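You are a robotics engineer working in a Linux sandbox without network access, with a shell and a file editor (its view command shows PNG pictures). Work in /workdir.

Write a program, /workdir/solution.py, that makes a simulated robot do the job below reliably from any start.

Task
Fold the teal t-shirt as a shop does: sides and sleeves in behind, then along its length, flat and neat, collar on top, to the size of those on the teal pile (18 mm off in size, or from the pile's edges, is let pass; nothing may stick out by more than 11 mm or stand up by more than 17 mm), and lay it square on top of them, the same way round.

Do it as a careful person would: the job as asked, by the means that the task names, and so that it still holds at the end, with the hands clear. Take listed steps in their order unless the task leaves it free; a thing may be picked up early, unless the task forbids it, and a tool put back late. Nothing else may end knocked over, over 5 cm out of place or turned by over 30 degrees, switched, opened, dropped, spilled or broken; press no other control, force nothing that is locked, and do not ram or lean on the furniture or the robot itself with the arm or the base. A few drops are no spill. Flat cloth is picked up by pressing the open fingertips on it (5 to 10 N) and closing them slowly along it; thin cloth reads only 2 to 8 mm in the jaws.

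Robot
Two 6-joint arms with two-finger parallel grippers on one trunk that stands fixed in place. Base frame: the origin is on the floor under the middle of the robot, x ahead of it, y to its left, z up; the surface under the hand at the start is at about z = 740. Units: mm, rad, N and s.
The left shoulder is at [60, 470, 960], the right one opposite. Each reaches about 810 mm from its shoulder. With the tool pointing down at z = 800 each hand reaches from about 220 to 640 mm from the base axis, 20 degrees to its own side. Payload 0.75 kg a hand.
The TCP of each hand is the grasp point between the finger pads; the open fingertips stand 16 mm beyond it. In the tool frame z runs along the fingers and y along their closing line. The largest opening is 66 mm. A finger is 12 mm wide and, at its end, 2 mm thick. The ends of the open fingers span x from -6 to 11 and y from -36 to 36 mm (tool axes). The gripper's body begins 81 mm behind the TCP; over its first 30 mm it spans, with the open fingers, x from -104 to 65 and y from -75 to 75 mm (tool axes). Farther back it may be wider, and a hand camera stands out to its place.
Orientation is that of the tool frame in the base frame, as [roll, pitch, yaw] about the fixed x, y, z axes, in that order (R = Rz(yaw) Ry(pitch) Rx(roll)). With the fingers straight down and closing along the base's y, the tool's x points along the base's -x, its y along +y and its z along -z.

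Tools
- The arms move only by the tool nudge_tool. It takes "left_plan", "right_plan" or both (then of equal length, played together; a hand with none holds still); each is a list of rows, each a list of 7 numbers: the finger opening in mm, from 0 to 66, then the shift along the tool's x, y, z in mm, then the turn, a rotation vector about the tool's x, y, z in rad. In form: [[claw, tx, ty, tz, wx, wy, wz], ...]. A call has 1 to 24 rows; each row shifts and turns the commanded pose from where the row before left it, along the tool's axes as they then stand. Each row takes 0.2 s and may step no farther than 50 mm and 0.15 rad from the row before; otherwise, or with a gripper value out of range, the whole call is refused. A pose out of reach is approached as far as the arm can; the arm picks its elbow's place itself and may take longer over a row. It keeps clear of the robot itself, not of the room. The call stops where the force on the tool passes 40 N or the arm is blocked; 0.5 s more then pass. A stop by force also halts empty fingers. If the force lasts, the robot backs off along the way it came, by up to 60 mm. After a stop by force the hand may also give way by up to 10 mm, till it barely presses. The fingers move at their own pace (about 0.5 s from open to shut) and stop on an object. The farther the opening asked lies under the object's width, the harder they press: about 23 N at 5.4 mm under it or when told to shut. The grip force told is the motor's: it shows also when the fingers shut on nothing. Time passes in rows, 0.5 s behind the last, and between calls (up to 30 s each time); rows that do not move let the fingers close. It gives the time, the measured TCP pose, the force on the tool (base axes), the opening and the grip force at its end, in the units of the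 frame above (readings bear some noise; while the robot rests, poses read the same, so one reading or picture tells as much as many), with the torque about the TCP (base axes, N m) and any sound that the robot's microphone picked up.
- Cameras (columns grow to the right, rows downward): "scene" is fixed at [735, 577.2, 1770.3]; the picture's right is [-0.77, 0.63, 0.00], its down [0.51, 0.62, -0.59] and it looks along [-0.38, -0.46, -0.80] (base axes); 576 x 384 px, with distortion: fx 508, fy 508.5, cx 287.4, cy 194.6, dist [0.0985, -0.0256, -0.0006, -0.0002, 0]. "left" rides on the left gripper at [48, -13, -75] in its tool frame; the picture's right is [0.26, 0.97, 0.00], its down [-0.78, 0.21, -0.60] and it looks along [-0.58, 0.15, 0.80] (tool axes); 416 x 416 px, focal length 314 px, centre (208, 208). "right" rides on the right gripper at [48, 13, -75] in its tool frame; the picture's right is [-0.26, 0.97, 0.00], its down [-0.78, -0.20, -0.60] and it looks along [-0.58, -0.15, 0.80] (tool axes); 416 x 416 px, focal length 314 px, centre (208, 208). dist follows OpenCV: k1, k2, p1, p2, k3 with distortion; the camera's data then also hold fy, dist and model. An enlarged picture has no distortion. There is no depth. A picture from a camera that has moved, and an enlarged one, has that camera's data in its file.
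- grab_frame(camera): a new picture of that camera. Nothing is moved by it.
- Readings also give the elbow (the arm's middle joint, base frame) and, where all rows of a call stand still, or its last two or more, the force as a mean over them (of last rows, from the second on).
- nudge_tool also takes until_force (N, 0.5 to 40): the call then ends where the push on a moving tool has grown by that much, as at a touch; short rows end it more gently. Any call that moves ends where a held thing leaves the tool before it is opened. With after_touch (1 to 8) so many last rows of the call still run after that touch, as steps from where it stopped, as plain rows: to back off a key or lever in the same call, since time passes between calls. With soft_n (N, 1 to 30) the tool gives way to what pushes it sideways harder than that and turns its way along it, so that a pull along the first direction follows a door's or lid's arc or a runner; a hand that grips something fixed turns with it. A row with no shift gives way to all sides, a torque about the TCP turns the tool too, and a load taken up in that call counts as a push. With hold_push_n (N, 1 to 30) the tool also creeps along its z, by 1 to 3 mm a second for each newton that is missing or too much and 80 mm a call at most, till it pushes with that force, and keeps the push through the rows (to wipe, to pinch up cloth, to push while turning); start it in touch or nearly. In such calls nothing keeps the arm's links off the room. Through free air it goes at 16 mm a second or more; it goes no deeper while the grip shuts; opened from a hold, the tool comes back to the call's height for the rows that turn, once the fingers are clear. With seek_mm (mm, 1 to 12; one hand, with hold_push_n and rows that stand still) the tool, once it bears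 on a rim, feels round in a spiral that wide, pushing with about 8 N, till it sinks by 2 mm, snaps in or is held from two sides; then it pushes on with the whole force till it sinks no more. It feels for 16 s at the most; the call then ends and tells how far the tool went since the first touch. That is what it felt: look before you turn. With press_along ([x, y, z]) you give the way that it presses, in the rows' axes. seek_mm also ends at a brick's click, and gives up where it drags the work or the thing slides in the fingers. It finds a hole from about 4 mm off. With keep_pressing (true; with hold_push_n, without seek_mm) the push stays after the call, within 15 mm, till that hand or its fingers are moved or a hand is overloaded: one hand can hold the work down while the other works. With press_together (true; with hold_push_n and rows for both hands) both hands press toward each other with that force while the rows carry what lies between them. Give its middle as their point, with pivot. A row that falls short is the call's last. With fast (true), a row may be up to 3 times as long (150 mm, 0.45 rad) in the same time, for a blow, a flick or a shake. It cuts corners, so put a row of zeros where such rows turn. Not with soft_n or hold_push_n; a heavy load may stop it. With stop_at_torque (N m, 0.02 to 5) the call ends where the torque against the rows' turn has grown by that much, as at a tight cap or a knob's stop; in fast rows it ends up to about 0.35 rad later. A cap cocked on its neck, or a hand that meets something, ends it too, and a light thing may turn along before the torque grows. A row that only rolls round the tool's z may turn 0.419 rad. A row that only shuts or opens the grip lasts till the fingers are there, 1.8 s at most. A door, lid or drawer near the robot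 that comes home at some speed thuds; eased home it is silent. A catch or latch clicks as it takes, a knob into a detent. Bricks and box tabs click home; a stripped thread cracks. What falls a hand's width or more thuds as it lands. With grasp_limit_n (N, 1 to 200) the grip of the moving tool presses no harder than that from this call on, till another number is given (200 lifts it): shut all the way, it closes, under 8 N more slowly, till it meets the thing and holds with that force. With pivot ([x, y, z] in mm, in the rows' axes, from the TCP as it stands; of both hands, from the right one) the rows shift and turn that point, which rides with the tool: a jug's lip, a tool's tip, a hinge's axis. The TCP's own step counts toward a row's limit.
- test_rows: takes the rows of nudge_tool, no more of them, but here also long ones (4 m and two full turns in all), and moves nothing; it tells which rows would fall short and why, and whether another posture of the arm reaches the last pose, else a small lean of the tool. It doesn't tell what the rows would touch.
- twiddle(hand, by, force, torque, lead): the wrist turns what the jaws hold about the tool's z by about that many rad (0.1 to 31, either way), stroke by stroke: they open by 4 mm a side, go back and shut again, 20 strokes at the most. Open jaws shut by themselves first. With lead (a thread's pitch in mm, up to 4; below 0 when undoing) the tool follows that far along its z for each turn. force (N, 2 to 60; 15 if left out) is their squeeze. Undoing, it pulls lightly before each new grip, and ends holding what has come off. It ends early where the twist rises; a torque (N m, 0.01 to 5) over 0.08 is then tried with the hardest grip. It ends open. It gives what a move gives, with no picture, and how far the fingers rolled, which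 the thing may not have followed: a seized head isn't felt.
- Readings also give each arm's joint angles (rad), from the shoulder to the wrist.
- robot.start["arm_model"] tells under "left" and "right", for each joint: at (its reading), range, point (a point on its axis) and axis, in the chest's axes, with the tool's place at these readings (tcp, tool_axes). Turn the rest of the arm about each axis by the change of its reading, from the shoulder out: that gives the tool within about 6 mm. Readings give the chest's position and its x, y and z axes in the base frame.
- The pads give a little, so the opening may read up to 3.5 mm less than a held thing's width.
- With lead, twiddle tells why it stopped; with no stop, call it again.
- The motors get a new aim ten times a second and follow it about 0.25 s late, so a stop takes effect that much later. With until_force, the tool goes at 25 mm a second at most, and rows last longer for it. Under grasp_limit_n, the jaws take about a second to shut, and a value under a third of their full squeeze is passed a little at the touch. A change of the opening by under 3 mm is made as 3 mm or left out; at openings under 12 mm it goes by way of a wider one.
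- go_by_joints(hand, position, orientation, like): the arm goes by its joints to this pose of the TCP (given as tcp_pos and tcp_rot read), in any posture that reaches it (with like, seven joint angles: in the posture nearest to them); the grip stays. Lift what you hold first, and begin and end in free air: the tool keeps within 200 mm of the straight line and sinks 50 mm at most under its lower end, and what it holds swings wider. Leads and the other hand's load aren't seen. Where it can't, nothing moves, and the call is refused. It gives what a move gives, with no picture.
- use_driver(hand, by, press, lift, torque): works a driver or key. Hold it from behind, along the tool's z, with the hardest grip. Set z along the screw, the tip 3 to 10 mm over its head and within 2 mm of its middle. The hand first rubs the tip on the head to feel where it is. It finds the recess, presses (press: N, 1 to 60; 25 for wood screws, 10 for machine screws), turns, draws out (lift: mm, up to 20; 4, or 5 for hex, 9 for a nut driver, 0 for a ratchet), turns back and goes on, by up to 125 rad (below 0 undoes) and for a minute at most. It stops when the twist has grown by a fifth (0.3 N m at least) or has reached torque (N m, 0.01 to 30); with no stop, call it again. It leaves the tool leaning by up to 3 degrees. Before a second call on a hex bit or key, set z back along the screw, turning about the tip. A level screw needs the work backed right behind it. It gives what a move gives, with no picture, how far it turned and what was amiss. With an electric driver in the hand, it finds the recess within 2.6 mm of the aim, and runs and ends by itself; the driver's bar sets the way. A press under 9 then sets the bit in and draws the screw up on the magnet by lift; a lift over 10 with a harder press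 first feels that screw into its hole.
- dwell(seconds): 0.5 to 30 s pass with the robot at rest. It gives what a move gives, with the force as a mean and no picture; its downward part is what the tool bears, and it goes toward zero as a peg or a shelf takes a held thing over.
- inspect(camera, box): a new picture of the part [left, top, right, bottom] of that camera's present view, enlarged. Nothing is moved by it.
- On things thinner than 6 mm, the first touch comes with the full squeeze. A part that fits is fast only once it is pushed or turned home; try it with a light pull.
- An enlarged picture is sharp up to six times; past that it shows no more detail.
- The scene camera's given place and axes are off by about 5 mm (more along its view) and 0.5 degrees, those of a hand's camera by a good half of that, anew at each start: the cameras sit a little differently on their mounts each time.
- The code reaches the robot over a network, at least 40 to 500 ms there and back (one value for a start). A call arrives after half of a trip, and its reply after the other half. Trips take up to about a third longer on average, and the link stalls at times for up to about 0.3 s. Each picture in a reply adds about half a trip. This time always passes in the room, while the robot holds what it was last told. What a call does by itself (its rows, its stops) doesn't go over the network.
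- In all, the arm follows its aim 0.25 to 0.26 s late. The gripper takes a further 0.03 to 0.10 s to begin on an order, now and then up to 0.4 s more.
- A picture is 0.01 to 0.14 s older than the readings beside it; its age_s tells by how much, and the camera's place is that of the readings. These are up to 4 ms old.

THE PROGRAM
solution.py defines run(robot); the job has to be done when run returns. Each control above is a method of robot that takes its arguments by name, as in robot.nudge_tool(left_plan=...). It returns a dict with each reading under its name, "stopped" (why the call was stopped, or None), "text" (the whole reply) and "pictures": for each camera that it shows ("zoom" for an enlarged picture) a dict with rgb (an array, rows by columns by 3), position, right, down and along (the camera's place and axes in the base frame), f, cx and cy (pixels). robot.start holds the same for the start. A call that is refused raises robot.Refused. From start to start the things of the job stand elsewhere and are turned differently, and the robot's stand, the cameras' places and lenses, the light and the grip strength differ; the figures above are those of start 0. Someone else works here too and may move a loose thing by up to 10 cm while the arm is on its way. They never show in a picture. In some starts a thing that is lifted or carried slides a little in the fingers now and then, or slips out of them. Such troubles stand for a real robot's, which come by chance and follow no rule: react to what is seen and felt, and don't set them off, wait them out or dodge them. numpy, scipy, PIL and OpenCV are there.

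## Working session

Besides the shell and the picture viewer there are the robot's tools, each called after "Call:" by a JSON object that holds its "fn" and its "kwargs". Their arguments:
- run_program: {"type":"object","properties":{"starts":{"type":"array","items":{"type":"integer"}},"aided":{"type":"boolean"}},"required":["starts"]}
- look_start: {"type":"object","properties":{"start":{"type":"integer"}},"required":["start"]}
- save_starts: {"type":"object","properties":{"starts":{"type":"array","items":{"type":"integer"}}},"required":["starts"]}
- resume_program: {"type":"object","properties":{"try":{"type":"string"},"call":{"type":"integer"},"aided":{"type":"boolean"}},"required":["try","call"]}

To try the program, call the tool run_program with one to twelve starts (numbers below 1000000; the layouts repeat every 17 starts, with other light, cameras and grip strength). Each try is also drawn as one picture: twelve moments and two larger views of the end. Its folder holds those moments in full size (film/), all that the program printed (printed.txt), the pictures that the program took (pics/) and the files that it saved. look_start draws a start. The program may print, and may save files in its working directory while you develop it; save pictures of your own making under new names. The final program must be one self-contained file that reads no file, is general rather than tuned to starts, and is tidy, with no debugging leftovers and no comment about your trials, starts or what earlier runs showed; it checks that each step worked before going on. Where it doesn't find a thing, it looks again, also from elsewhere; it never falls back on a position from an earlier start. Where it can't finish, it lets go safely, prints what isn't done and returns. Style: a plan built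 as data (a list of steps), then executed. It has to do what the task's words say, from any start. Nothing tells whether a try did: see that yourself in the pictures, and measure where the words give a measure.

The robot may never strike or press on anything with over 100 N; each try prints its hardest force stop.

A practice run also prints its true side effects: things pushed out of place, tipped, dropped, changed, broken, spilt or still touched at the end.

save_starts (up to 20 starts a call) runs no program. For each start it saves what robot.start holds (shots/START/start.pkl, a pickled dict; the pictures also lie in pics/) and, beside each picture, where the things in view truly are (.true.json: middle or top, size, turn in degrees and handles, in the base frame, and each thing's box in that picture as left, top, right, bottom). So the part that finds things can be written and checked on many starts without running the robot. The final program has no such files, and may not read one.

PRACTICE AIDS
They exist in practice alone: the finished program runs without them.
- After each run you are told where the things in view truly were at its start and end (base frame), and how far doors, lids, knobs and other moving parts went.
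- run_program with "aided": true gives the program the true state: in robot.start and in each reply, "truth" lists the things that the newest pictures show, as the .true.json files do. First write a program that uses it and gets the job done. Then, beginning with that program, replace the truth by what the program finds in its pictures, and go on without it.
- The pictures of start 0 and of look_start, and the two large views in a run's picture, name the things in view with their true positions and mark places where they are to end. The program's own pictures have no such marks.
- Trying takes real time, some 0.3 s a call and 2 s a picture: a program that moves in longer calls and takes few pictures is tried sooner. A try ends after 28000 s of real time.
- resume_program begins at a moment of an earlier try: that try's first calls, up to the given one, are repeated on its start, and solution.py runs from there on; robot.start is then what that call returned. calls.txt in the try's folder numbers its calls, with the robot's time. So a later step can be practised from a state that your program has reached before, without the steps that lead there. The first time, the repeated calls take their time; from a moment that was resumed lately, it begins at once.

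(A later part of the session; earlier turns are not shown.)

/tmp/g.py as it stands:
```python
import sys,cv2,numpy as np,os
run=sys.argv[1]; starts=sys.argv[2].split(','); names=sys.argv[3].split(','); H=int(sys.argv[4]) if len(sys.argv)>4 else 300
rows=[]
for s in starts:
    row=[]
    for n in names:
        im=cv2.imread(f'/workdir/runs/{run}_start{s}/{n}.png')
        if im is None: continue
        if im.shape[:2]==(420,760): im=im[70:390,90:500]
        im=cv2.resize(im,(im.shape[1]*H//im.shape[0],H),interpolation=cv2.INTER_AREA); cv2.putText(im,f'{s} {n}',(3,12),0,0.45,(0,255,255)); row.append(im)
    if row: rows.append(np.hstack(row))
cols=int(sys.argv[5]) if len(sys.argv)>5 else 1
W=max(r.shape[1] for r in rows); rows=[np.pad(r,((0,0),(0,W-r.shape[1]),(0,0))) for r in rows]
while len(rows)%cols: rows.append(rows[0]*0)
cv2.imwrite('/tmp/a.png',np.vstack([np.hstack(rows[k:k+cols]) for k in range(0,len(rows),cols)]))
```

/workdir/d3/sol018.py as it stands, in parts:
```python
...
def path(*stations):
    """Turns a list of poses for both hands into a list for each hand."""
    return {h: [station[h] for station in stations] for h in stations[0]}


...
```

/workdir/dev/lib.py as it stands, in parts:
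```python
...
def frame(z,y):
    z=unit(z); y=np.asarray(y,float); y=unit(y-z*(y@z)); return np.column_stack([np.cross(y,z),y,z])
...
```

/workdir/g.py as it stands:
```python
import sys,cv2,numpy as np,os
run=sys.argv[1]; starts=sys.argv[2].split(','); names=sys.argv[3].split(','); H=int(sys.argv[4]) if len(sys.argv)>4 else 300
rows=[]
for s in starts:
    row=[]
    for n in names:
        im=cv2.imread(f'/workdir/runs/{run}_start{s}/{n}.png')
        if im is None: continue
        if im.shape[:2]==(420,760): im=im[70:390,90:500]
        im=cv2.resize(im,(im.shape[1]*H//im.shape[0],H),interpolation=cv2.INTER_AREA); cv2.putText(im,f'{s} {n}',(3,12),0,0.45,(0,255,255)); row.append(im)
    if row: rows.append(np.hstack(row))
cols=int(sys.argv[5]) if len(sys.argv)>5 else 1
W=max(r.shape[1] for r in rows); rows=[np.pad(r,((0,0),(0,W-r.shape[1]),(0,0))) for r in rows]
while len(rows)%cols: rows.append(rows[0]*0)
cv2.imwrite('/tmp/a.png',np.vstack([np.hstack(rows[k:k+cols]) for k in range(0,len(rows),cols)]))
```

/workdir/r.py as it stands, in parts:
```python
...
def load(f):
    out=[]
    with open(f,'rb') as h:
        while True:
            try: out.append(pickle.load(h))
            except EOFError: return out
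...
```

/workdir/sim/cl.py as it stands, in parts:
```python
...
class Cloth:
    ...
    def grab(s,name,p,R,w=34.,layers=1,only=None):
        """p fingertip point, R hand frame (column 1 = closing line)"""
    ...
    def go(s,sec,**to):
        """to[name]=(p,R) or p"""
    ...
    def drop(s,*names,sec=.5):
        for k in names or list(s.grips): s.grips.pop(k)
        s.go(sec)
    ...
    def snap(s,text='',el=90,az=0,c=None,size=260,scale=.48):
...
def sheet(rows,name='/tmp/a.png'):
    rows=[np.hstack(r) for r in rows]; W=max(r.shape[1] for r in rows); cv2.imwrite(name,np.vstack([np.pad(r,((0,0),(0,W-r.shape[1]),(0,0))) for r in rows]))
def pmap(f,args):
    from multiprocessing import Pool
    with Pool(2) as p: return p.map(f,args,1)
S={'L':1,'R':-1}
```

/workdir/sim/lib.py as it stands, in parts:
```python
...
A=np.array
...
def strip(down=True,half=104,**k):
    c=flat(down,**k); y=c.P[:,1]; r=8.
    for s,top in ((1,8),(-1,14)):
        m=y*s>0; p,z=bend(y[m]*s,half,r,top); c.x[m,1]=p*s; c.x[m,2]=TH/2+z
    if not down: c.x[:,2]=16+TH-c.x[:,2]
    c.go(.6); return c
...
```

```bash
cd /workdir; cat sim/cl.py sim/lib.py
```

```text
"""surrogate cloth: mm, s, unit mass per vertex; table z=0; material coords (s from hem, y)"""
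import os; os.environ['OMP_NUM_THREADS']=os.environ['OPENBLAS_NUM_THREADS']='1'
import numpy as np,cv2,scipy.sparse as sp
from scipy.spatial import Delaunay,cKDTree
from scipy.spatial.transform import Rotation as Rot
cv2.setNumThreads(1)
HALF=[(0,0),(0,175),(283,175),(280,226),(358,272),(412,215),(440,150),(479,55),(467,30),(465,0)]
POLY=np.array(HALF+[(s,-y) for s,y in HALF[-2:0:-1]],float); G=9810.; DT=1e-3; TH=3.5
def mesh(h):
    P=[a+(b-a)*k/n for a,b in zip(POLY,np.roll(POLY,-1,0)) for n in [max(1,round(np.linalg.norm(b-a)/h))] for k in range(n)]
    nb=len(P); c=POLY.astype('f4')
    for j in range(-20,21):
        for i in range(40):
            p=((i+.5*(j%2))*h,j*h*.866)
            if cv2.pointPolygonTest(c,p,True)>.5*h: P.append(p)
    P=np.array(P)
    for it in range(6):
        T=Delaunay(P).simplices; T=T[[cv2.pointPolygonTest(c,tuple(P[t].mean(0)),True)>1 for t in T]]
        E=np.unique(np.sort(np.vstack([T[:,[0,1]],T[:,[1,2]],T[:,[2,0]]]),1),axis=0)
        if it<5:
            A=sp.coo_matrix((np.ones(len(E)),E.T),(len(P),)*2); A=(A+A.T).tocsr(); P[nb:]=((A@P)/np.array(A.sum(1)))[nb:]
    return P,T,E
def dot(a,b): return a[0]*b[0]+a[1]*b[1]+a[2]*b[2]
def cross(a,b): return np.array([a[1]*b[2]-a[2]*b[1],a[2]*b[0]-a[0]*b[2],a[0]*b[1]-a[1]*b[0]])
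class Cloth:
    def __init__(s,h=20.,lb=12.,mu=.8,mc=.6,damp=3.,seed=0):
        P,T,E=mesh(h); s.P,s.T,s.E=P,T,E; n=s.n=len(P); s.h,s.mu,s.mc,s.damp=h,mu,mc,damp
        s.rest=np.linalg.norm(P[E[:,0]]-P[E[:,1]],axis=1); m=len(E)
        s.D=sp.csr_matrix((np.tile([1.,-1.],m),E.ravel(),np.arange(m+1)*2),(m,n)); s.DT=s.D.T.tocsr()
        opp={}
        for t in T:
            for k in range(3): opp.setdefault(tuple(sorted((t[k],t[(k+1)%3]))),[]).append(t[(k+2)%3])
        I,V=[],[]; cr=lambda a,b:abs(a[0]*b[1]-a[1]*b[0]); cot=lambda a,b:a@b/cr(a,b)
        for (a,b),o in opp.items():
            if len(o)==2:
                c,d=o; e=P[b]-P[a]; c1,c2,c3,c4=cot(e,P[c]-P[a]),cot(e,P[d]-P[a]),cot(-e,P[c]-P[b]),cot(-e,P[d]-P[b])
                I+=[a,b,c,d]; V+=list(np.array([c3+c4,c1+c2,-c1-c3,-c2-c4])/np.sqrt((cr(e,P[c]-P[a])+cr(e,P[d]-P[a]))/2))
        K=sp.csr_matrix((V,I,np.arange(len(I)//4+1)*4),(len(I)//4,n)); s.Q=(K.T@K).tocsr()*(G*lb**3/(h*h*.866))*1.2
        s.far=np.linalg.norm(P[:,None]-P[T].mean(1)[None],axis=2)>1.25*h
        s.x=np.column_stack([P,np.full(n,TH/2)])+np.random.default_rng(seed).normal(0,.05,(n,3)); s.v=np.zeros((n,3)); s.t=0
        s.key=np.zeros(0,int); s.side=np.zeros(0); s.slip=np.zeros((3,0)); s.box=None; s.grips={}; s.pull=0; s.frames=[]
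    def contacts(s):
        x,T=s.x,s.T; X=x.T; pr=cKDTree(x).sparse_distance_matrix(cKDTree(x[T].mean(1)),s.h*.62+5,output_type='ndarray'); i,t=pr['i'],pr['j']
        k=s.far[i,t]; i,t=i[k],t[k]; A=X[:,T[:,0]]; e1=X[:,T[:,1]]-A; e2=X[:,T[:,2]]-A; N=cross(e1,e2); a2=dot(N,N); g1=cross(e2,N)/a2; g2=cross(N,e1)/a2; N/=np.sqrt(a2)
        r=X[:,i]-A[:,t]; b1,b2,d=dot(r,g1[:,t]),dot(r,g2[:,t]),dot(r,N[:,t]); B=np.array([1-b1-b2,b1,b2]); lo=B.min(0)
        k=(lo>-.2)&(np.abs(d)<TH+5); key=i[k]*len(T)+t[k]; o=np.argsort(key); k=np.flatnonzero(k)[o]; key=key[o]; i,t,B,d,lo=i[k],t[k],B[:,k],d[k],lo[k]
        side=np.sign(d); slip=np.zeros((3,len(i)))
        if len(s.key):
            j=np.minimum(np.searchsorted(s.key,key),len(s.key)-1); old=s.key[j]==key; keep=old&(np.abs(d)<2.5)&(lo>0); side[keep]=s.side[j[keep]]; slip[:,old]=s.slip[:,j[old]]
        s.key,s.side,s.slip=key,side,slip; s.N=N[:,t]*side; s.w=np.clip(1+lo*5,0,1)
        s.C=sp.csr_matrix((np.vstack([np.ones(len(i)),-B]).T.ravel(),np.column_stack([i,T[t]]).ravel(),np.arange(len(i)+1)*4),(len(i),s.n)); s.CT=s.C.T
    def step(s,held,at):
        x,v=s.x,s.v; y=x+v*.0004; d=s.D@y; l=np.sqrt(np.einsum('ij,ij->i',d,d)); e=l-s.rest
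        f=s.DT@(d*(np.where(e>0,-2.2e5*e,-5e4*e)/l)[:,None])-s.Q@(x+v*.01); f[:,2]-=G
        if len(s.key):
            r=(s.C@x).T; u=(s.C@v).T; un=dot(u,s.N); pen=TH-dot(r,s.N); fn=np.maximum(np.minimum(pen,2.5)*4e4-un*40,0)*(pen>0)*s.w
            u=u-un*s.N; s.slip+=u*DT; ft=s.slip*3e4+u*30; k=np.minimum(1,s.mc*fn/(np.sqrt(dot(ft,ft))+1e-6)); s.slip*=k
            f+=s.CT@np.ascontiguousarray((s.N*fn-ft*k).T)
        v=v*(1-s.damp*DT)+f*DT; y=x+v*DT
        pen=np.maximum(TH/2-y[:,2],0); mv=v[:,:2]*DT; y[:,2]+=pen; y[:,:2]-=mv*np.minimum(1,s.mu*pen/(np.hypot(mv[:,0],mv[:,1])+1e-9))[:,None]
        if s.box is not None:
            c,hf,rr=s.box[:3]; Rb=frame(s.box[3] if len(s.box)>3 else 0.); q=(y-c)@Rb; o=np.sign(q)*np.maximum(np.abs(q)-(hf-rr),0); dd=np.linalg.norm(o,axis=1)+1e-9; k=np.flatnonzero(dd<rr+TH/2)
            N=(o[k]/dd[k,None])@Rb.T; pen=(rr+TH/2-dd[k])[:,None]; mv=(y-x)[k]; mv-=N*(mv*N).sum(1)[:,None]; cor=N*pen-mv*np.minimum(1,s.mu*pen/(np.linalg.norm(mv,axis=1)[:,None]+1e-9)); y[k]+=cor; s.pull=-cor.sum(0)/DT**2/G/s.n
        if len(held): y[held]=at
        s.v=(y-x)/DT; s.x=y; s.t+=1
    def grab(s,name,p,R,w=34.,layers=1,only=None):
        """p fingertip point, R hand frame (column 1 = closing line)"""
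        cl=R[:,1]*[1,1,0]; cl/=np.linalg.norm(cl); rd=np.cross(cl,[0,0,1.]); q=s.x-[*p[:2],0]; a,b=q@cl,q@rd
        ok=np.ones(s.n,bool) if only is None else only; cand=list(np.flatnonzero((np.hypot(a,b)<s.h*.9)&ok)); idx=[]
        for _ in range(layers):
            if not cand: break
            k=max(cand,key=lambda k:s.x[k,2]); same=np.linalg.norm(s.P-s.P[k],axis=1)<s.h*1.9; cand=[c for c in cand if not same[c]]
            dd=np.where(same&ok,np.hypot(a/(w/2),b/11),9); idx+=[j for j in np.argsort(dd)[:4 if w>40 else 3]]
        idx=np.array(idx); z=s.x[idx,2]; base=max(z.min()-8,TH/2); to=np.array([*p[:2],0])+np.outer(np.clip(a[idx],-3,3),cl)+np.outer(b[idx],rd); to[:,2]=base+np.maximum(w/2-np.abs(a[idx]),0)*.8+(z-z.min())*.3
        p=np.array([*p[:2],base]); s.grips[name]=dict(idx=idx,loc=(s.x[idx]-p)@R,to=(to-p)@R,p=p,R=R)
    def place(s,name,uv,p,R):
        idx=np.argsort(np.linalg.norm(s.P-uv,axis=1))[:3]; c=s.x[idx].mean(0); s.grips[name]=dict(idx=idx,loc=(s.x[idx]-c)@R,p=c,R=R)
    def go(s,sec,**to):
        """to[name]=(p,R) or p"""
        n=max(1,int(sec/DT/10)); gs=list(s.grips.items()); held=np.concatenate([g['idx'] for _,g in gs]) if gs else []
        ends={k:(g['p'],g['R'],g['loc'],*((to[k] if isinstance(to[k],tuple) else (to[k],g['R'])) if k in to else (g['p'],g['R'])),g.pop('to',g['loc'])) for k,g in gs}
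        def where(f):
            out=[]
            for k,g in gs:
                p0,R0,l0,p1,R1,l1=ends[k]; g['p']=p0+(np.array(p1,float)-p0)*f; g['R']=Rot.from_rotvec(Rot.from_matrix(R1@R0.T).as_rotvec()*f).as_matrix()@R0; g['loc']=l0+(l1-l0)*f
                out.append(g['p']+g['loc']@g['R'].T)
            return np.vstack(out) if out else np.zeros((0,3))
        a=where(0)
        for i in range(n):
            b=where((i+1)/n); s.contacts()
            for j in range(10): s.step(held,a+(b-a)*(j+1)/10)
            a=b
    def path(s,ways,speed=190.):
        for to in ways:
            d=max(np.linalg.norm(np.array(q[0] if isinstance(q,tuple) else q)-s.grips[k]['p']) for k,q in to.items())
            r=max([Rot.from_matrix(q[1]@s.grips[k]['R'].T).magnitude() for k,q in to.items() if isinstance(q,tuple)]+[0])
            s.go(max(d/speed,r/(speed/100),.1),**to)
    def drop(s,*names,sec=.5):
        for k in names or list(s.grips): s.grips.pop(k)
        s.go(sec)
    def pt(s,uv): return s.x[np.argmin(np.linalg.norm(s.P-uv,axis=1))].round()
    def snap(s,text='',el=90,az=0,c=None,size=260,scale=.48):
        x=s.x-(np.array([*((s.x[:,:2].min(0)+s.x[:,:2].max(0))/2),0]) if c is None else c); e,a=np.radians([el,az])
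        eye=np.array([-np.cos(e)*np.cos(a),-np.cos(e)*np.sin(a),np.sin(e)]); rt=np.array([np.sin(a),-np.cos(a),0]); up=np.cross(eye,rt)
        if el<80: x=x-[0,0,s.x[:,2].max()/2]
        uv=np.column_stack([x@rt,-x@up])*scale*2+size; im=np.full((size*2,size*2,3),(50,75,110),'u1'); T=s.T; N=np.cross(x[T[:,1]]-x[T[:,0]],x[T[:,2]]-x[T[:,0]]); N/=np.linalg.norm(N,axis=1)[:,None]
        li=eye*.8+rt*.4+up*.45; sl=np.abs(s.P[T].mean(1)[:,1]); dep=x@eye; zb=np.full(im.shape[:2],-1e9)
        for k,t in enumerate(T):
            p=uv[t]; lo=np.clip(p.min(0).astype(int),0,size*2); hi=np.clip(p.max(0).astype(int)+1,0,size*2); M=np.vstack([p.T,np.ones(3)])
            if abs(np.linalg.det(M))<1e-3: continue
            Y,X=np.mgrid[lo[1]:hi[1],lo[0]:hi[0]]; b=np.stack([X,Y,X*0+1],-1)@np.linalg.inv(M).T; z=b@dep[t]; ok=(b.min(-1)>-.01)&(z>zb[Y,X]); zb[Y[ok],X[ok]]=z[ok]
            col=np.array([130,190,70] if N[k]@eye>0 else [200,150,90])+(np.array([0,0,90]) if sl[k]>175 else 0); im[Y[ok],X[ok]]=np.clip(col*(.35+.75*abs(N[k]@li)),0,255)
        im[(np.abs(cv2.Laplacian(np.maximum(zb,-999),-1))>2.5)]//=2
        for g in s.grips.values(): q=g['p']-(s.x[0]-x[0]); cv2.circle(im,(int(q@rt*scale*2+size),int(-q@up*scale*2+size)),6,(0,0,255),-1)
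        im=cv2.resize(im,(size,size),interpolation=cv2.INTER_AREA); lo,hi=s.x.min(0),s.x.max(0)
        cv2.putText(im,text,(2,11),0,.4,(0,255,255)); cv2.putText(im,f'x{lo[0]:.0f}..{hi[0]:.0f} y{lo[1]:.0f}..{hi[1]:.0f} z{hi[2]:.0f}',(2,size-4),0,.38,(255,255,255)); s.frames.append(im)
def frame(yaw=0.,lean=(0.,0.)): return Rot.from_rotvec([lean[1],-lean[0],0]).as_matrix()@Rot.from_rotvec([0,0,yaw]).as_matrix()
def sheet(rows,name='/tmp/a.png'):
    rows=[np.hstack(r) for r in rows]; W=max(r.shape[1] for r in rows); cv2.imwrite(name,np.vstack([np.pad(r,((0,0),(0,W-r.shape[1]),(0,0))) for r in rows]))
def pmap(f,args):
    from multiprocessing import Pool
    with Pool(2) as p: return p.map(f,args,1)
S={'L':1,'R':-1}
from cl import *
A=np.array
def bend(t,at,r,top):
    """t along the sheet; returns (position, height) of a fold with its nose at 'at'"""
    e=t-(at-r); a=np.clip(e/r,0,np.pi); rest=np.maximum(e-np.pi*r,0)
    return np.where(e<0,t,at-r+r*np.sin(a)-rest),np.where(e<0,0,r*(1-np.cos(a))+(top-2*r)*np.clip(rest/30,0,1))
def flat(down=True,**k):
    c=Cloth(**k)
    if down: c.x[:,0]=684-c.P[:,0]
    else: c.x[:,0]+=225
    return c
def strip(down=True,half=104,**k):
    c=flat(down,**k); y=c.P[:,1]; r=8.
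    for s,top in ((1,8),(-1,14)):
        m=y*s>0; p,z=bend(y[m]*s,half,r,top); c.x[m,1]=p*s; c.x[m,2]=TH/2+z
    if not down: c.x[:,2]=16+TH-c.x[:,2]
    c.go(.6); return c
def stats(c,name=''):
    x=c.x; lo,hi=x.min(0),x.max(0); a,b=np.percentile(x[:,:2],[4,96],axis=0)
    return f'{name} L{hi[0]-lo[0]:.0f} W{hi[1]-lo[1]:.0f} z{hi[2]:.0f}'
def flip(c,below=62,y=82,w=36,layers=1,high=70,roll=np.pi,lean=.85,chest=243,speed=170,snap=False,x0=205,low=22,gone=.45,l2=1.):
    xs=x0+below; R=lambda s,f:frame(s*(-1.57+roll*min(f/gone,1)),(-.2+.65*f,-s*(lean+(l2-lean)*f)))
    for h,s in S.items(): c.grab(h,[xs,s*y],R(s,0),w,layers,np.abs(c.P[:,1])<92 if below<36 else None)
    c.go(.3); D=2*(chest-below)-28; ways=[]
    for f,z in ((.03,.45),(.12,.8),(.25,.97),(.45,1),(.65,.95),(.85,.65),(1,0)):
        ways.append({h:(A([xs+D*f,s*y,low+(high-low)*z]),R(s,f)) for h,s in S.items()})
    c.path(ways[:4],speed)
    if snap: c.snap('mid',30,130,scale=.6)
    c.path(ways[4:],speed); c.go(.2); c.drop()
def over(c,src,dst,high,w=32,roll=np.pi,lean=.75,low=14,speed=190,layers=1,gone=.6,prof=((.05,.45),(.2,.85),(.45,1),(.7,.85),(.9,.45),(1,0)),close=0.,order=None):
    """src,dst: {hand:(x,y)}; flips about x by rolling the tool, which points along +x"""
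    R=lambda s,f:frame(close-s*roll*(min(f/gone,1)-.5)+(s*np.pi/2 if roll else 0)*0,(lean,0))
    R=lambda s,f:frame(close-s*roll*min(f/gone,1),(lean,0))
    for h in src: c.grab(h,src[h],R(S[h],0),w,layers)
    c.go(.3)
    for hs in order or [list(src)]:
        c.path([{h:(A([*(A(src[h])+(A(dst[h])-A(src[h]))*f),low+(high-low)*z]),R(S[h],f)) for h in hs} for f,z in prof],speed); c.go(.2); c.drop(*hs,sec=.4)
def edges(c):
    x=c.x; out=[]
    for s in (1,-1): out.append([round(float((x[np.abs(x[:,0]-X)<14,1]*s).max())) for X in (665,570,470,370,265)])
    return out
def nose(c,y,w=44,layers=1,inside=8,yaw=1.57):
    x0=c.x[:,0].min(); s_=np.median(c.P[c.x[:,0]<x0+4,0])
    for h,s in S.items():
        idx=[]
        for yy in (y,2*104-12-y)[:layers]: idx+=list(np.argsort(np.hypot((c.P[:,0]-s_-inside)/1.5,c.P[:,1]-s*yy))[:3])
        idx=A(idx); p=A([x0+12,s*y,10.]); R=frame(yaw); to=c.x[idx]-p; to[:,0]=np.clip(to[:,0],-3,3); to[:,1]=np.clip(to[:,1],-12,12); to[:,2]=np.maximum(22-np.abs(c.P[idx,0]-s_-inside),0)*.8+np.repeat([3,0][:layers],3)
        c.grips[h]=dict(idx=idx,loc=(c.x[idx]-p)@R,to=to@R,p=p,R=R)
    c.go(.3); return x0
def report(c):
    x=c.x; hem=x[c.P[:,0]<1]; col=x[c.P[:,0]>470]; return f'n{x[:,0].min():.0f} h{hem[:,0].mean():.0f} c{col[:,0].mean():.0f}'
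```

```bash
cd /workdir; python3 g.py 018 5,7,11,16 f1,g1h,g1,g1z 330; grep -h -E "PACKET|FOLD|F1|TRUTH g1z|TAKE" runs/018_start11/log.txt | cut -c1-700
```

```text
TAKE left [308. 197.] -1.62 0 [308.33 197.22 756.    -0.    -0.    -1.62]
TAKE right [ 294. -117.] 1.52 0 [ 293.64 -116.81  756.      0.      0.      1.52]
TAKE left [262. -62.] -0.07 0 [262.02 -61.93 756.     0.    -0.    -0.07]
TAKE right [685. -93.] -0.07 12 [661.64 -96.17 750.56   0.79   0.31   0.38]
TAKE left [464. 359.] -1.46 0 [464.18 358.75 756.     0.    -0.    -1.46]
TAKE right [510. -65.] 1.68 0 [510.75 -67.02 755.82  -0.02   0.15   1.68]
F1 [ 425. -109.] [-0.104  0.995] [197. 199. 199. 198. 195. 195. 197. 198. 197. 195. 197. 198. 198. 200. 202. 203. 201.] [  0. 477.] [165.   1.]
TAKE left [442. 137.] -3.04 0 [451.03 141.13 756.63  -0.61  -0.26  -2.74]
TAKE right [353. 128.] 0.1 0 [344.15 124.08 756.63   0.61   0.26   0.4 ]
FOLD skew -0.018 length 246 half 45 lean 0.66 end [ 280. -298.]
PACKET g1 [ 388.06 -274.62    0.26] len [-133.  111.] edges [ -96. -100. -103. -107. -111. -113. -106.] [ 96.  98. 104. 109. 110. 112.  92.] emblem [-53.  -5.]
  TRUTH g1z {'centre': [374.0, -276.0, 797.0], 'corners': [[241.0, -218.0, 797.0], [291.0, -388.0, 796.0], [499.0, -370.0, 784.0], [439.0, -148.0, 790.0]], 'top_z': 823.0, 'own_corners': [[450.0, -248.0, 806.0], [488.0, -269.0, 790.0], [435.0, -245.0, 797.0], [423.0, -232.0, 792.0]], 'lies_open': 0.27, 'neck': [483.0, -246.0, 784.0]}
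```

View /tmp/a.png

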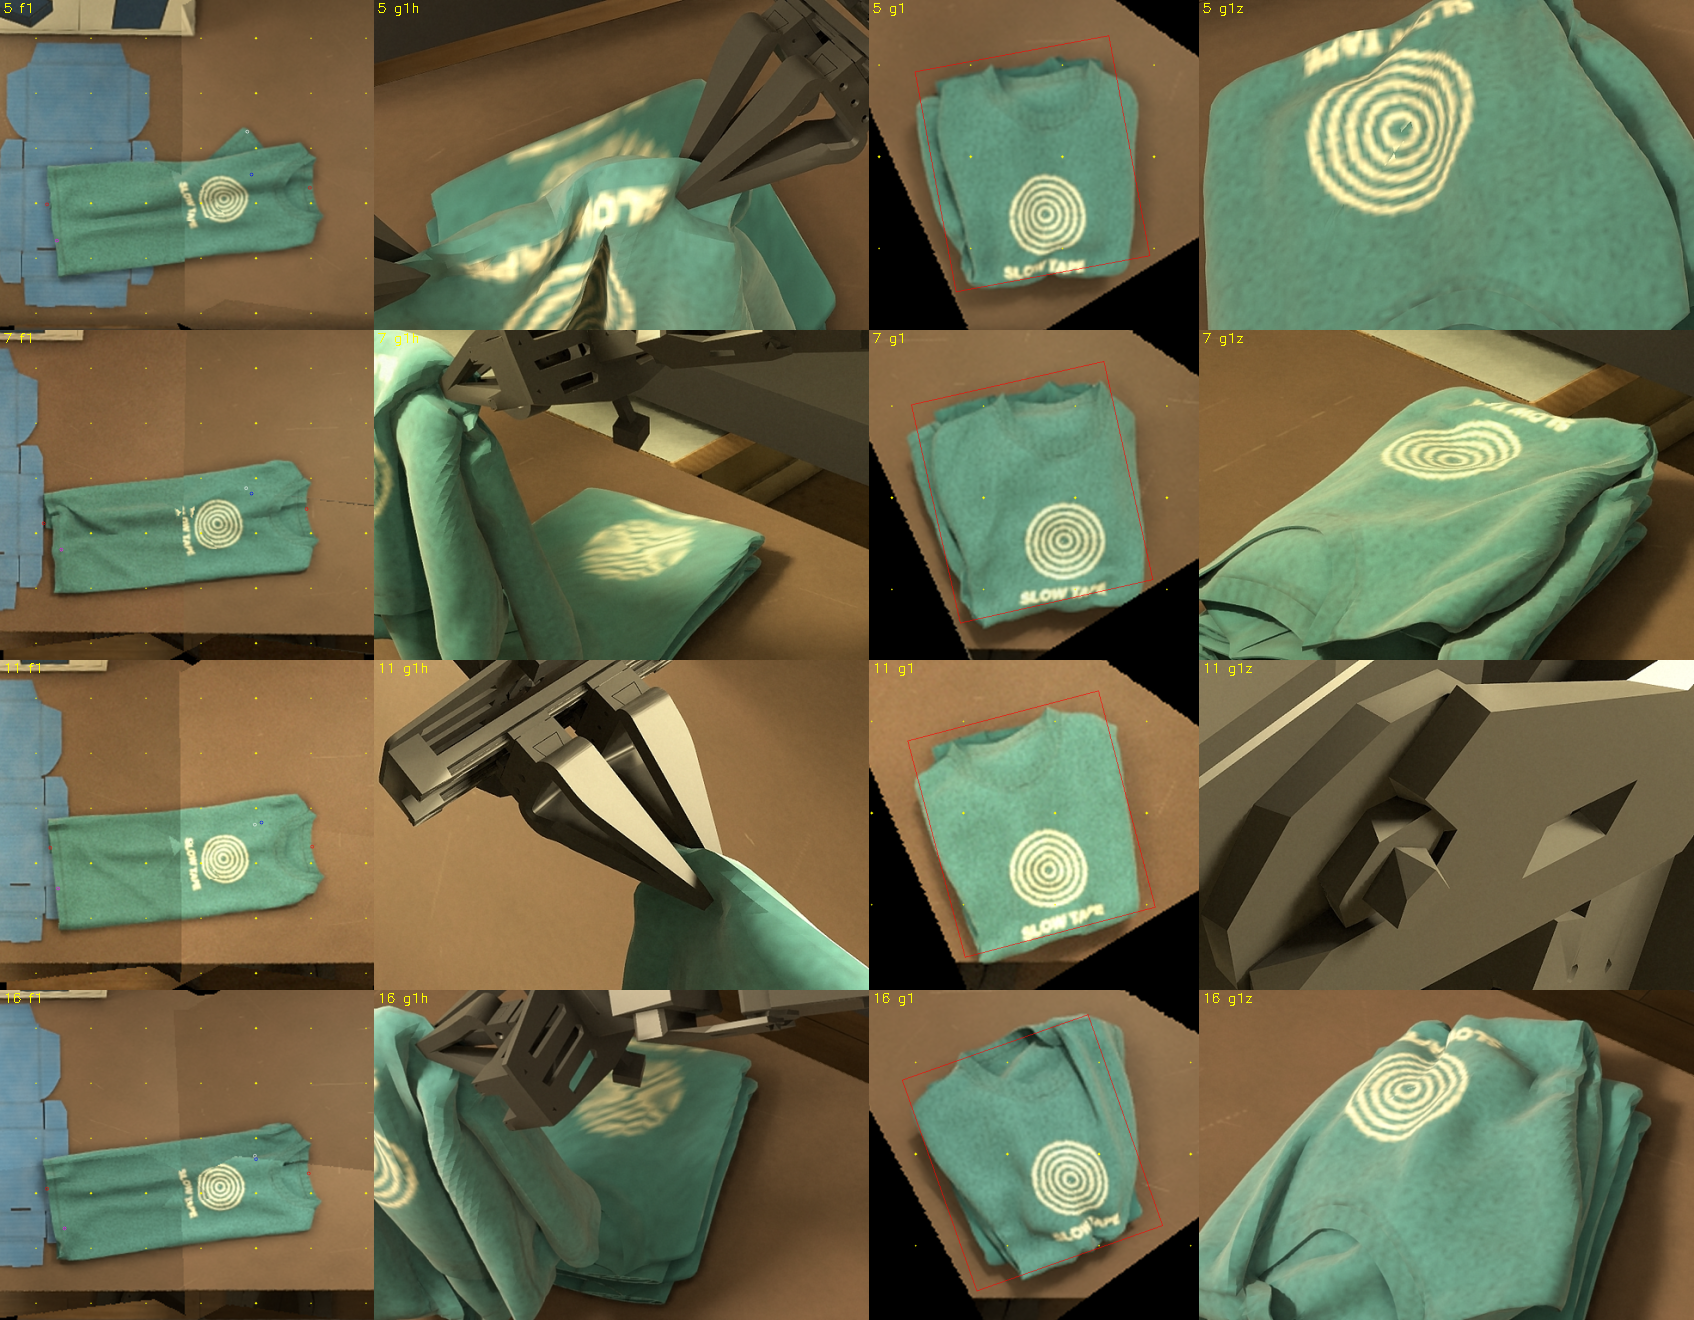

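```bash
cd /workdir/sim; for f in t5 t6 t7 t8; do echo "# $f"; cat $f.py; done
```

```text
# t5
from lib import *
def job(k):
    first,ret,hi,roll,lb=k; c=flat(lb=lb)
    hem=lambda r,roll:over(c,{h:c.pt((17,s*160))[:2] for h,s in S.items()},{h:(667-r,s*60) for h,s in S.items()},55,roll=roll)
    slv=lambda r:over(c,{h:c.pt((350,s*250))[:2] for h,s in S.items()},{h:(684-350+r,-s*28) for h,s in S.items()},hi,roll=roll,order=['L','R'])
    if first=='hem': hem(ret,roll); c.snap(str(k)); slv(0)
    else: slv(ret); c.snap(str(k)); hem(0,0)
    c.snap(); print(k,edges(c)); return c.frames
r=pmap(job,[('hem',0,110,3.1,16),('hem',0,70,0,16),('hem',0,110,3.1,12),('slv',0,110,3.1,16),('slv',-20,110,3.1,16),('slv',0,140,0,16),('slv',0,110,3.1,12),('slv',-20,70,3.1,12),('slv',0,140,0,12)]); sheet([r[i]+r[i+1]+r[i+2] for i in (0,3,6)])
# t6
from lib import *
def job(k):
    kind,hi,y,l,lb=k; c=strip(lb=lb); flip(c,high=160,y=62,below=24,w=30,chest=253); r0=report(c); x0=nose(c,y,layers=l); e=x0-22
    b=lambda x,z:{h:A([x,s*y,z]) for h,s in S.items()}; c.box=(A([e-122,0,0]),A([122,107,41]),12); pull=0
    if kind=='drag':
        for w_ in [b(x0+12,60),b(x0-5,hi*.75),b(x0-40,hi),b(e-80,hi),b(e-130,hi),b(e-170,41+(hi-41)*.75),b(e-210,41+(hi-41)*.35),b(e-234,41+14)]:
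            c.path([w_],150); pull=max(pull,-c.pull[0])
            if abs(w_['L'][0]-e+80)<1: c.snap(f'{k}',20,80,scale=.7)
    else:
        c.path([b(x0+20,60),b(x0+60,200),b(x0+40,285),b(e-10,285)]); c.go(1.); c.snap(f'{k}',20,60,scale=.7); c.path([b(e-40,41+205),b(e-120,41+130),b(e-200,41+50),b(e-234,55)],150)
    c.drop(); c.snap(f'{r0}>{report(c)} {pull:.1f}',scale=.75); return c.frames
r=pmap(job,[('drag',120,80,1,16),('drag',160,80,1,16),('drag',200,80,1,16),('drag',160,60,1,16),('drag',160,80,2,16),('drag',160,80,1,12),('hang',0,80,1,16),('hang',0,80,2,16),('hang',0,60,2,16)]); sheet([r[i]+r[i+1]+r[i+2] for i in (0,3,6)])
# t7
from lib import *
import sys
def widths(c):
    x=c.x; x0=x[:,0].min(); out=[]
    for sel in (c.P[:,0]>237,c.P[:,0]<237):
        out.append([int(np.ptp(x[sel&(np.abs(x[:,0]-x0-d)<25),1])) for d in (25,110,195)])
    return out
def job(k):
    lb,half,inset,layers,mode=k
    c=strip(False,half,lb=lb); X=225+237; y=half-inset
    for h,s in S.items(): c.grab(h,[X,s*y],frame(1.57),40,layers)
    c.go(.3); Q=lambda x,z,l=0:{h:(A([x,s*(y+1),z]),frame(1.57,(l,0))) for h,s in S.items()}
    if mode=='hang': c.path([Q(X+30,60),Q(X+105,170),Q(X+150,262)]); c.go(1.); E=X+150-250; ways=[Q(E+dx,h,.35) for dx,h in ((215,205),(150,140),(80,72),(35,36),(0,18))]
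    else:
        H=mode; c.path([Q(X+30,60),Q(X+105,H*.75),Q(X+H+15,H)]); c.go(.6); E=X+15; ways=[Q(E+dx,h,.35) for dx,h in ((H-20,H-30),(130,120),(80,72),(35,36),(0,18))]
    c.snap(str(k),10,150,scale=.6); c.path(ways,150); c.go(.3); c.drop(); w=widths(c); c.snap(str(w),scale=.75)
    print(k,w,'hem',np.linalg.norm(c.pt((0,175))-c.pt((0,-175))).round(),'slv',(c.pt((358,272))-c.pt((358,-272)))[1],stats(c),flush=True); return c.frames
if __name__=='__main__':
    K=[(lb,104,i,l,m) for lb in (10,15) for i,l,m in ((20,1,'hang'),(20,2,'hang'),(45,2,'hang'),(58,2,'hang'),(20,2,200),(45,2,200))]
    F=pmap(job,K); sheet([sum(F[k:k+3],[]) for k in range(0,len(F),3)])
# t8
from t7 import *
def job(k):
    lb,half,inset,layers,slack,lean=k
    c=strip(False,half,lb=lb); X=225+237; y=half-inset
    for (h,s),l in zip(S.items(),layers): c.grab(h,[X,s*y],frame(1.57),48,l)
    c.go(.3); Q=lambda x,z,l=0:{h:(A([x,s*(y-slack/2),z]),frame(1.57,(l,-s*lean))) for h,s in S.items()}
    c.path([Q(X+10,60),Q(X+20,170),Q(X+20,255)]); c.go(1.); E=X+20-240; ways=[Q(E+dx,h,.35) for dx,h in ((205,200),(145,135),(80,72),(35,36),(0,18))]
    c.path(ways,150); c.go(.3); c.drop(); w=widths(c); c.snap(str(k),scale=.75)
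    print(k,w,'hem',np.linalg.norm(c.pt((0,175))-c.pt((0,-175))).round(),'slv',(c.pt((358,272))-c.pt((358,-272)))[1],stats(c),flush=True); return c.frames
if __name__=='__main__':
    K=[(lb,half,i,l,sl,0.) for lb in (11,14) for half in (104,) for l in ((2,2),(1,1)) for i in (42,50,58) for sl in (0,10)]
    K+=[(lb,104,50,(2,2),0,l) for lb in (11,14) for l in (-.35,.35)]+[(lb,110,i,(2,2),0,0) for lb in (11,14) for i in (45,53)]+[(12,104,50,(2,1),0,0),(12,104,56,(2,1),0,0),(12,104,66,(1,1),0,0)]
    F=pmap(job,K); sheet([sum(F[k:k+7],[]) for k in range(0,len(F),7)])
```

View /workdir/runs/018_start11/m0.png

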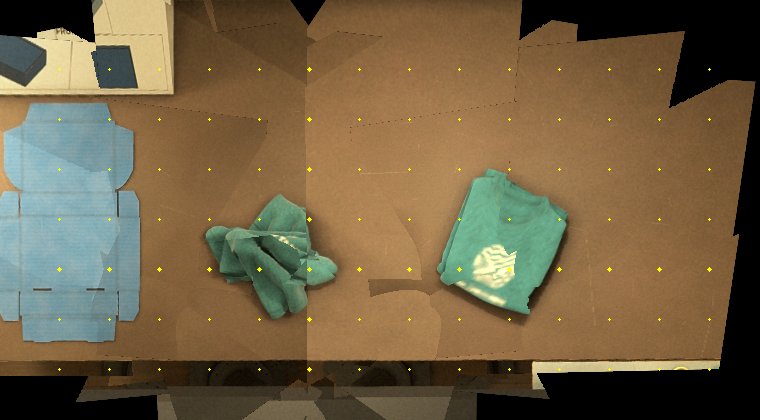

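```bash
cd /workdir; for s in 0 1 5 6 7 9 11 13 15 16; do echo -n "$s: "; grep -h -E "TRUTH" runs/018_start$s/log.txt | grep -o "'top_z': [0-9]*" | cut -d' ' -f2 | tr '\n' ' '; echo; done; for s in 1 4 6 9 13 16; do echo "== $s"; grep -h -E "^STEP fold|pinch miss|FOLD|PACKET|TROUBLE" runs/018_start$s/log.txt | sed -n '/STEP fold/,$p' | cut -c1-190; done 2>/dev/null | head -70
```

```text
0: 775 771 761 761 
1: 789 790 766 768 1008 780 780 780 780 788 
5: 791 764 760 772 772 772 772 1049 825 825 824 825 824 824 824 824 
6: 778 772 762 775 1005 786 786 786 786 786 1063 830 830 828 828 827 827 827 827 
7: 773 765 760 769 769 769 769 1042 821 821 821 821 
9: 787 771 763 776 1005 794 794 794 794 794 781 781 782 782 
11: 776 775 764 766 766 766 766 1038 823 823 823 823 823 823 823 823 823 823 
13: 782 762 765 773 1001 784 784 784 790 
15: 791 771 763 765 765 765 765 765 1046 837 837 
16: 780 775 763 773 1000 781 781 781 781 781 781 1051 831 831 830 830 830 830 830 
== 1
STEP fold it on the table
   pinch miss left [ 0.7 -0.6  5. ] gap 4.0
   pinch miss right [-1.3 -1.9  1.8] gap 5.0
   pinch miss left [ 1.7 -0.9  5.1] gap 4.3
   pinch miss left [ 2.1 -2.4  4.7] gap 7.1
FOLD skew -0.008 length 263 half 55 lean 0.59 end [295.  44.]
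PACKET g0 [412.    70.     0.25] len [-140.  115.] edges [ -99. -113. -125. -137. -148. -154. -109.] [106. 119. 123. 131. 141. 109. 112.] emblem [-45. -13.]
STEP fold the shirt along its length onto the pile
   pinch miss left [ 4.9 -0.9  6.5] gap 4.3
   pinch miss right [-0.5 -3.8  1.9] gap 1.2
   pinch miss left [5.9 1.9 5. ] gap 4.0
   pinch miss right [ 0.3 -4.6  0. ] gap 0.0
   pinch miss left [6.6 1.1 4.6] gap 3.1
   pinch miss right [ 7.4 -6.7 -1.8] gap 0.0
TROUBLE fold the shirt along its length onto the pile the fingers did not get the cloth
== 4
STEP fold it on the table
   pinch miss left [2.1 0.1 6.8] gap 7.4
   pinch miss right [-3.5 -2.   5.7] gap 4.9
FOLD skew 0.013 length 264 half 46 lean 0.65 end [296.  39.]
PACKET g0 [412.    70.     0.25] len [-144.   98.] edges [-105. -122. -135. -138. -142. -127.  -74.] [107. 109. 104. 113. 113. 108.  88.] emblem [-52.  -3.]
TROUBLE slide the pile within reach the pile did not come near enough
== 6
STEP fold it on the table
   pinch miss left [ 0.4 -0.2  5.7] gap 6.2
   pinch miss right [-8.2  0.9  4.2] gap 5.0
FOLD skew -0.028 length 266 half 34 lean 0.74 end [296.  36.]
PACKET g0 [412.    70.     0.25] len [-148.  109.] edges [-114. -129. -141. -153. -161. -141.  -90.] [ 98. 106. 111. 116. 106.  79.  54.] emblem [-49. -15.]
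STEP fold the shirt along its length onto the pile
   pinch miss left [5.2 0.3 7.4] gap 5.8
   pinch miss right [ 5.9 -0.4  6.2] gap 4.2
   pinch miss right [ 9.6 -3.6  6.6] gap 4.1
   pinch miss right [ 8.6 -3.   7.2] gap 4.8
FOLD skew 0.054 length 236 half 31 lean 0.76 end [ 300. -275.]
PACKET g1 [ 397.14 -232.34    0.38] len [-141.  115.] edges [-102. -109. -113. -119. -129. -136. -113.] [ 90.  95.  97.  99. 107. 103.  94.] emblem [-44. -24.]
== 9
STEP fold it on the table
   pinch miss left [ 3.5 -0.2  4. ] gap 5.9
   pinch miss right [-3.3 -2.8 -0.4] gap 2.9
   pinch miss right [-26.3  -7.2  -2.7] gap 0.0
   pinch miss right [ 2.2 -2.4  0.6] gap 2.9
FOLD skew 0.012 length 263 half 49 lean 0.63 end [296.  40.]
PACKET g0 [412.    70.     0.25] len [-144.  119.] edges [ -86. -107. -125. -136. -144. -151. -111.] [104. 114. 121. 129. 124.  96.  98.] emblem [-42.  -2.]
TROUBLE slide the pile within reach the pile did not come near enough
== 13
STEP fold it on the table
   pinch miss left [ 1.6 -1.1  5.3] gap 7.7
   pinch miss right [-4.7 -0.8  4.9] gap 6.2
FOLD skew -0.011 length 264 half 44 lean 0.67 end [296.  39.]
PACKET g0 [412.    70.     0.25] len [-145.  119.] edges [-105. -122. -138. -149. -156. -153. -107.] [ 99. 109. 115. 121. 116. 107.  83.] emblem [-43. -14.]
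STEP fold the shirt along its length onto the pile
   pinch miss left [ 6.3 -1.9  7.7] gap 4.8
   pinch miss right [-4.4 -3.4  3. ] gap 0.0
   pinch miss right [-2.7 -3.8  1.5] gap 0.0
   pinch miss right [-2.2 -3.4  2.7] gap 0.0
TROUBLE fold the shirt along its length onto the pile the fingers did not get the cloth
== 16
STEP fold it on the table
   pinch miss left [ 2.8 -1.2  7.4] gap 8.4
   pinch miss right [-6.6  1.9  4.1] gap 3.4
   pinch miss right [1.6 2.8 2.9] gap 7.2
FOLD skew -0.055 length 265 half 40 lean 0.69 end [295.  41.]
PACKET g0 [412.    70.     0.25] len [-145.  103.] edges [-114. -127. -139. -147. -155. -151.  -92.] [107. 111. 116. 118. 119. 109.  73.] emblem [-56. -20.]
STEP fold the shirt along its length onto the pile
   pinch miss left [ 9.1 -2.4  9.7] gap 6.8
   pinch miss right [6.  1.6 4. ] gap 8.0
FOLD skew -0.049 length 235 half 33 lean 0.74 end [ 302. -263.]
PACKET g1 [ 401.34 -227.34    0.34] len [-126.  130.] edges [ -91.  -99. -112. -118. -123. -126. -135.] [ 87.  91.  93.  95. 104. 107. 108.] emblem [-40. -30.]
```

```bash
cd /workdir/sim; cat > u.py <<'E'
from lib import *
import time,pickle,copy
def edges2(c,u0=0.,ang=0.,org=(0,0)):
    """left/right edges of chest and hem halves at stations from the nose"""
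    R=frame(ang)[:2,:2]; x=(c.x[:,:2]-org)@R; E=c.E; pts=np.vstack([x[E[:,0]]*(1-f)+x[E[:,1]]*f for f in (0,.33,.66)]); S_=np.concatenate([c.P[E[:,0],0]*(1-f)+c.P[E[:,1],0]*f for f in (0,.33,.66)])
    x0=x[:,0].min(); out=[]
    for sel in (S_>237,S_<237):
        row=[]
        for d in (30,110,190):
            p=pts[sel&(np.abs(pts[:,0]-x0-d)<14),1]; row.append((int(p.min()),int(p.max())) if len(p) else (0,0))
        out.append(row)
    return out,x0,x[c.P[:,0]>470,0].mean(),x[c.P[:,0]<1,0].max()
def line(c,**k):
    e,x0,col,hem=edges2(c,**k); f=lambda r:' '.join(f'{b-a}({(a+b)//2:+d})' for a,b in r)
    return f'chest {f(e[0])} | hem {f(e[1])} | nose {x0:.0f} col {col-x0:.0f} hem {hem-x0:.0f} z{c.x[:,2].max():.0f}'
def base(lb,half,seed=0,**k):
    fn=f'/tmp/strip_{lb}_{half}_{seed}_{k}.pkl'
    if os.path.exists(fn): return pickle.load(open(fn,'rb'))
    c=strip(False,half,lb=lb,seed=seed,**k); pickle.dump(c,open(fn,'wb')); return c
E
cat > u1.py <<'E'
from u import *
def job(k):
    lb,inset,H,peel=k; t0=time.time(); half=98
    c=base(lb,half); z0=c.x[:,2].max(); X=225+237; y=half-inset
    for h,s in S.items(): c.grab(h,[X,s*y],frame(1.57),48,2)
    c.go(.3); Q=lambda x,z,l=0:{h:(A([x,s*y,z]),frame(1.57,(l,0))) for h,s in S.items()}
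    if H>235:
        c.path([Q(X+24,60),Q(X+84,170),Q(X+120,260)]); c.go(1.5); E=X+120-236; ways=[Q(E+dx,h,.35) for dx,h in ((210,203),(151,138),(85,74),(38,38),(0,18))]
    else:
        c.path([Q(X+peel*.25,H*.4),Q(X+peel*.65,H*.8),Q(X+peel,H)]); hem=c.x[c.P[:,0]<1,0].mean(); E=hem-236-10
        ways=[Q(hem-np.sqrt(245**2-H*H),H,.35),Q(E+10,H*.5,.35),Q(E,18,.35)]
    c.snap(str(k),10,90,scale=.6); c.path(ways[:1],150); c.snap('',10,90,scale=.6); c.path(ways[1:],150); c.go(.3); c.drop(); c.snap(scale=.75)
    print(k,f'z0 {z0:.0f} D {X-E:.0f}',line(c),f'{time.time()-t0:.0f}s',flush=True); return c.frames
if __name__=='__main__':
    for lb in (12,15): base(lb,98)
    K=[(lb,i,H,p) for lb in (12,15) for i,H,p in ((50,260,0),(22,260,0),(22,190,150),(22,140,100),(22,80,30),(45,140,100))]
    F=pmap(job,K); sheet([sum(F[k:k+2],[]) for k in range(0,len(F),2)])
E
time python3 u1.py
```

```text
(12, 22, 260, 0) z0 19 D 116 chest 201(+5) 216(+11) 248(+3) | hem 200(+3) 202(+3) 202(-2) | nose 329 col 239 hem 236 z32 6s
(12, 50, 260, 0) z0 19 D 116 chest 198(-3) 188(-9) 184(-11) | hem 196(-6) 203(-6) 200(-5) | nose 325 col 239 hem 222 z35 6s
(12, 22, 190, 150) z0 19 D 190 chest 195(-6) 227(-3) 235(+3) | hem 204(-3) 206(-1) 205(+0) | nose 198 col 242 hem 219 z41 4s
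(12, 22, 140, 100) z0 19 D 295 chest 203(+0) 200(-1) 206(+3) | hem 205(+0) 205(-1) 205(-2) | nose 110 col 245 hem 225 z28 4s
(12, 22, 80, 30) z0 19 D 414 chest 204(-1) 206(-2) 201(-2) | hem 206(+0) 205(-1) 204(+0) | nose 18 col 239 hem 225 z33 6s
(12, 45, 140, 100) z0 19 D 285 chest 199(+0) 203(-1) 201(+0) | hem 194(+1) 201(-1) 205(-1) | nose 119 col 247 hem 223 z33 5s
(15, 22, 260, 0) z0 19 D 116 chest 204(+0) 231(+2) 249(+1) | hem 201(+0) 188(+7) 203(-1) | nose 329 col 238 hem 230 z31 6s
(15, 50, 260, 0) z0 19 D 116 chest 202(-4) 219(+5) 226(+3) | hem 200(-2) 202(+1) 203(+4) | nose 320 col 243 hem 231 z30 6s
(15, 22, 140, 100) z0 19 D 295 chest 204(-1) 203(-3) 208(+1) | hem 204(+0) 206(+0) 203(-1) | nose 107 col 243 hem 227 z29 5s
(15, 22, 190, 150) z0 19 D 192 chest 204(-2) 233(+0) 235(-2) | hem 203(-2) 205(-2) 206(-1) | nose 191 col 241 hem 227 z27 5s
(15, 22, 80, 30) z0 19 D 414 chest 204(+0) 207(-2) 203(-2) | hem 205(+0) 206(+0) 205(-1) | nose 17 col 239 hem 229 z33 5s
(15, 45, 140, 100) z0 19 D 285 chest 202(-4) 203(-3) 201(-2) | hem 203(-4) 203(-2) 205(+1) | nose 117 col 247 hem 228 z26 5s
real	0m34.102s
user	1m4.011s
sys	0m0.264s
```

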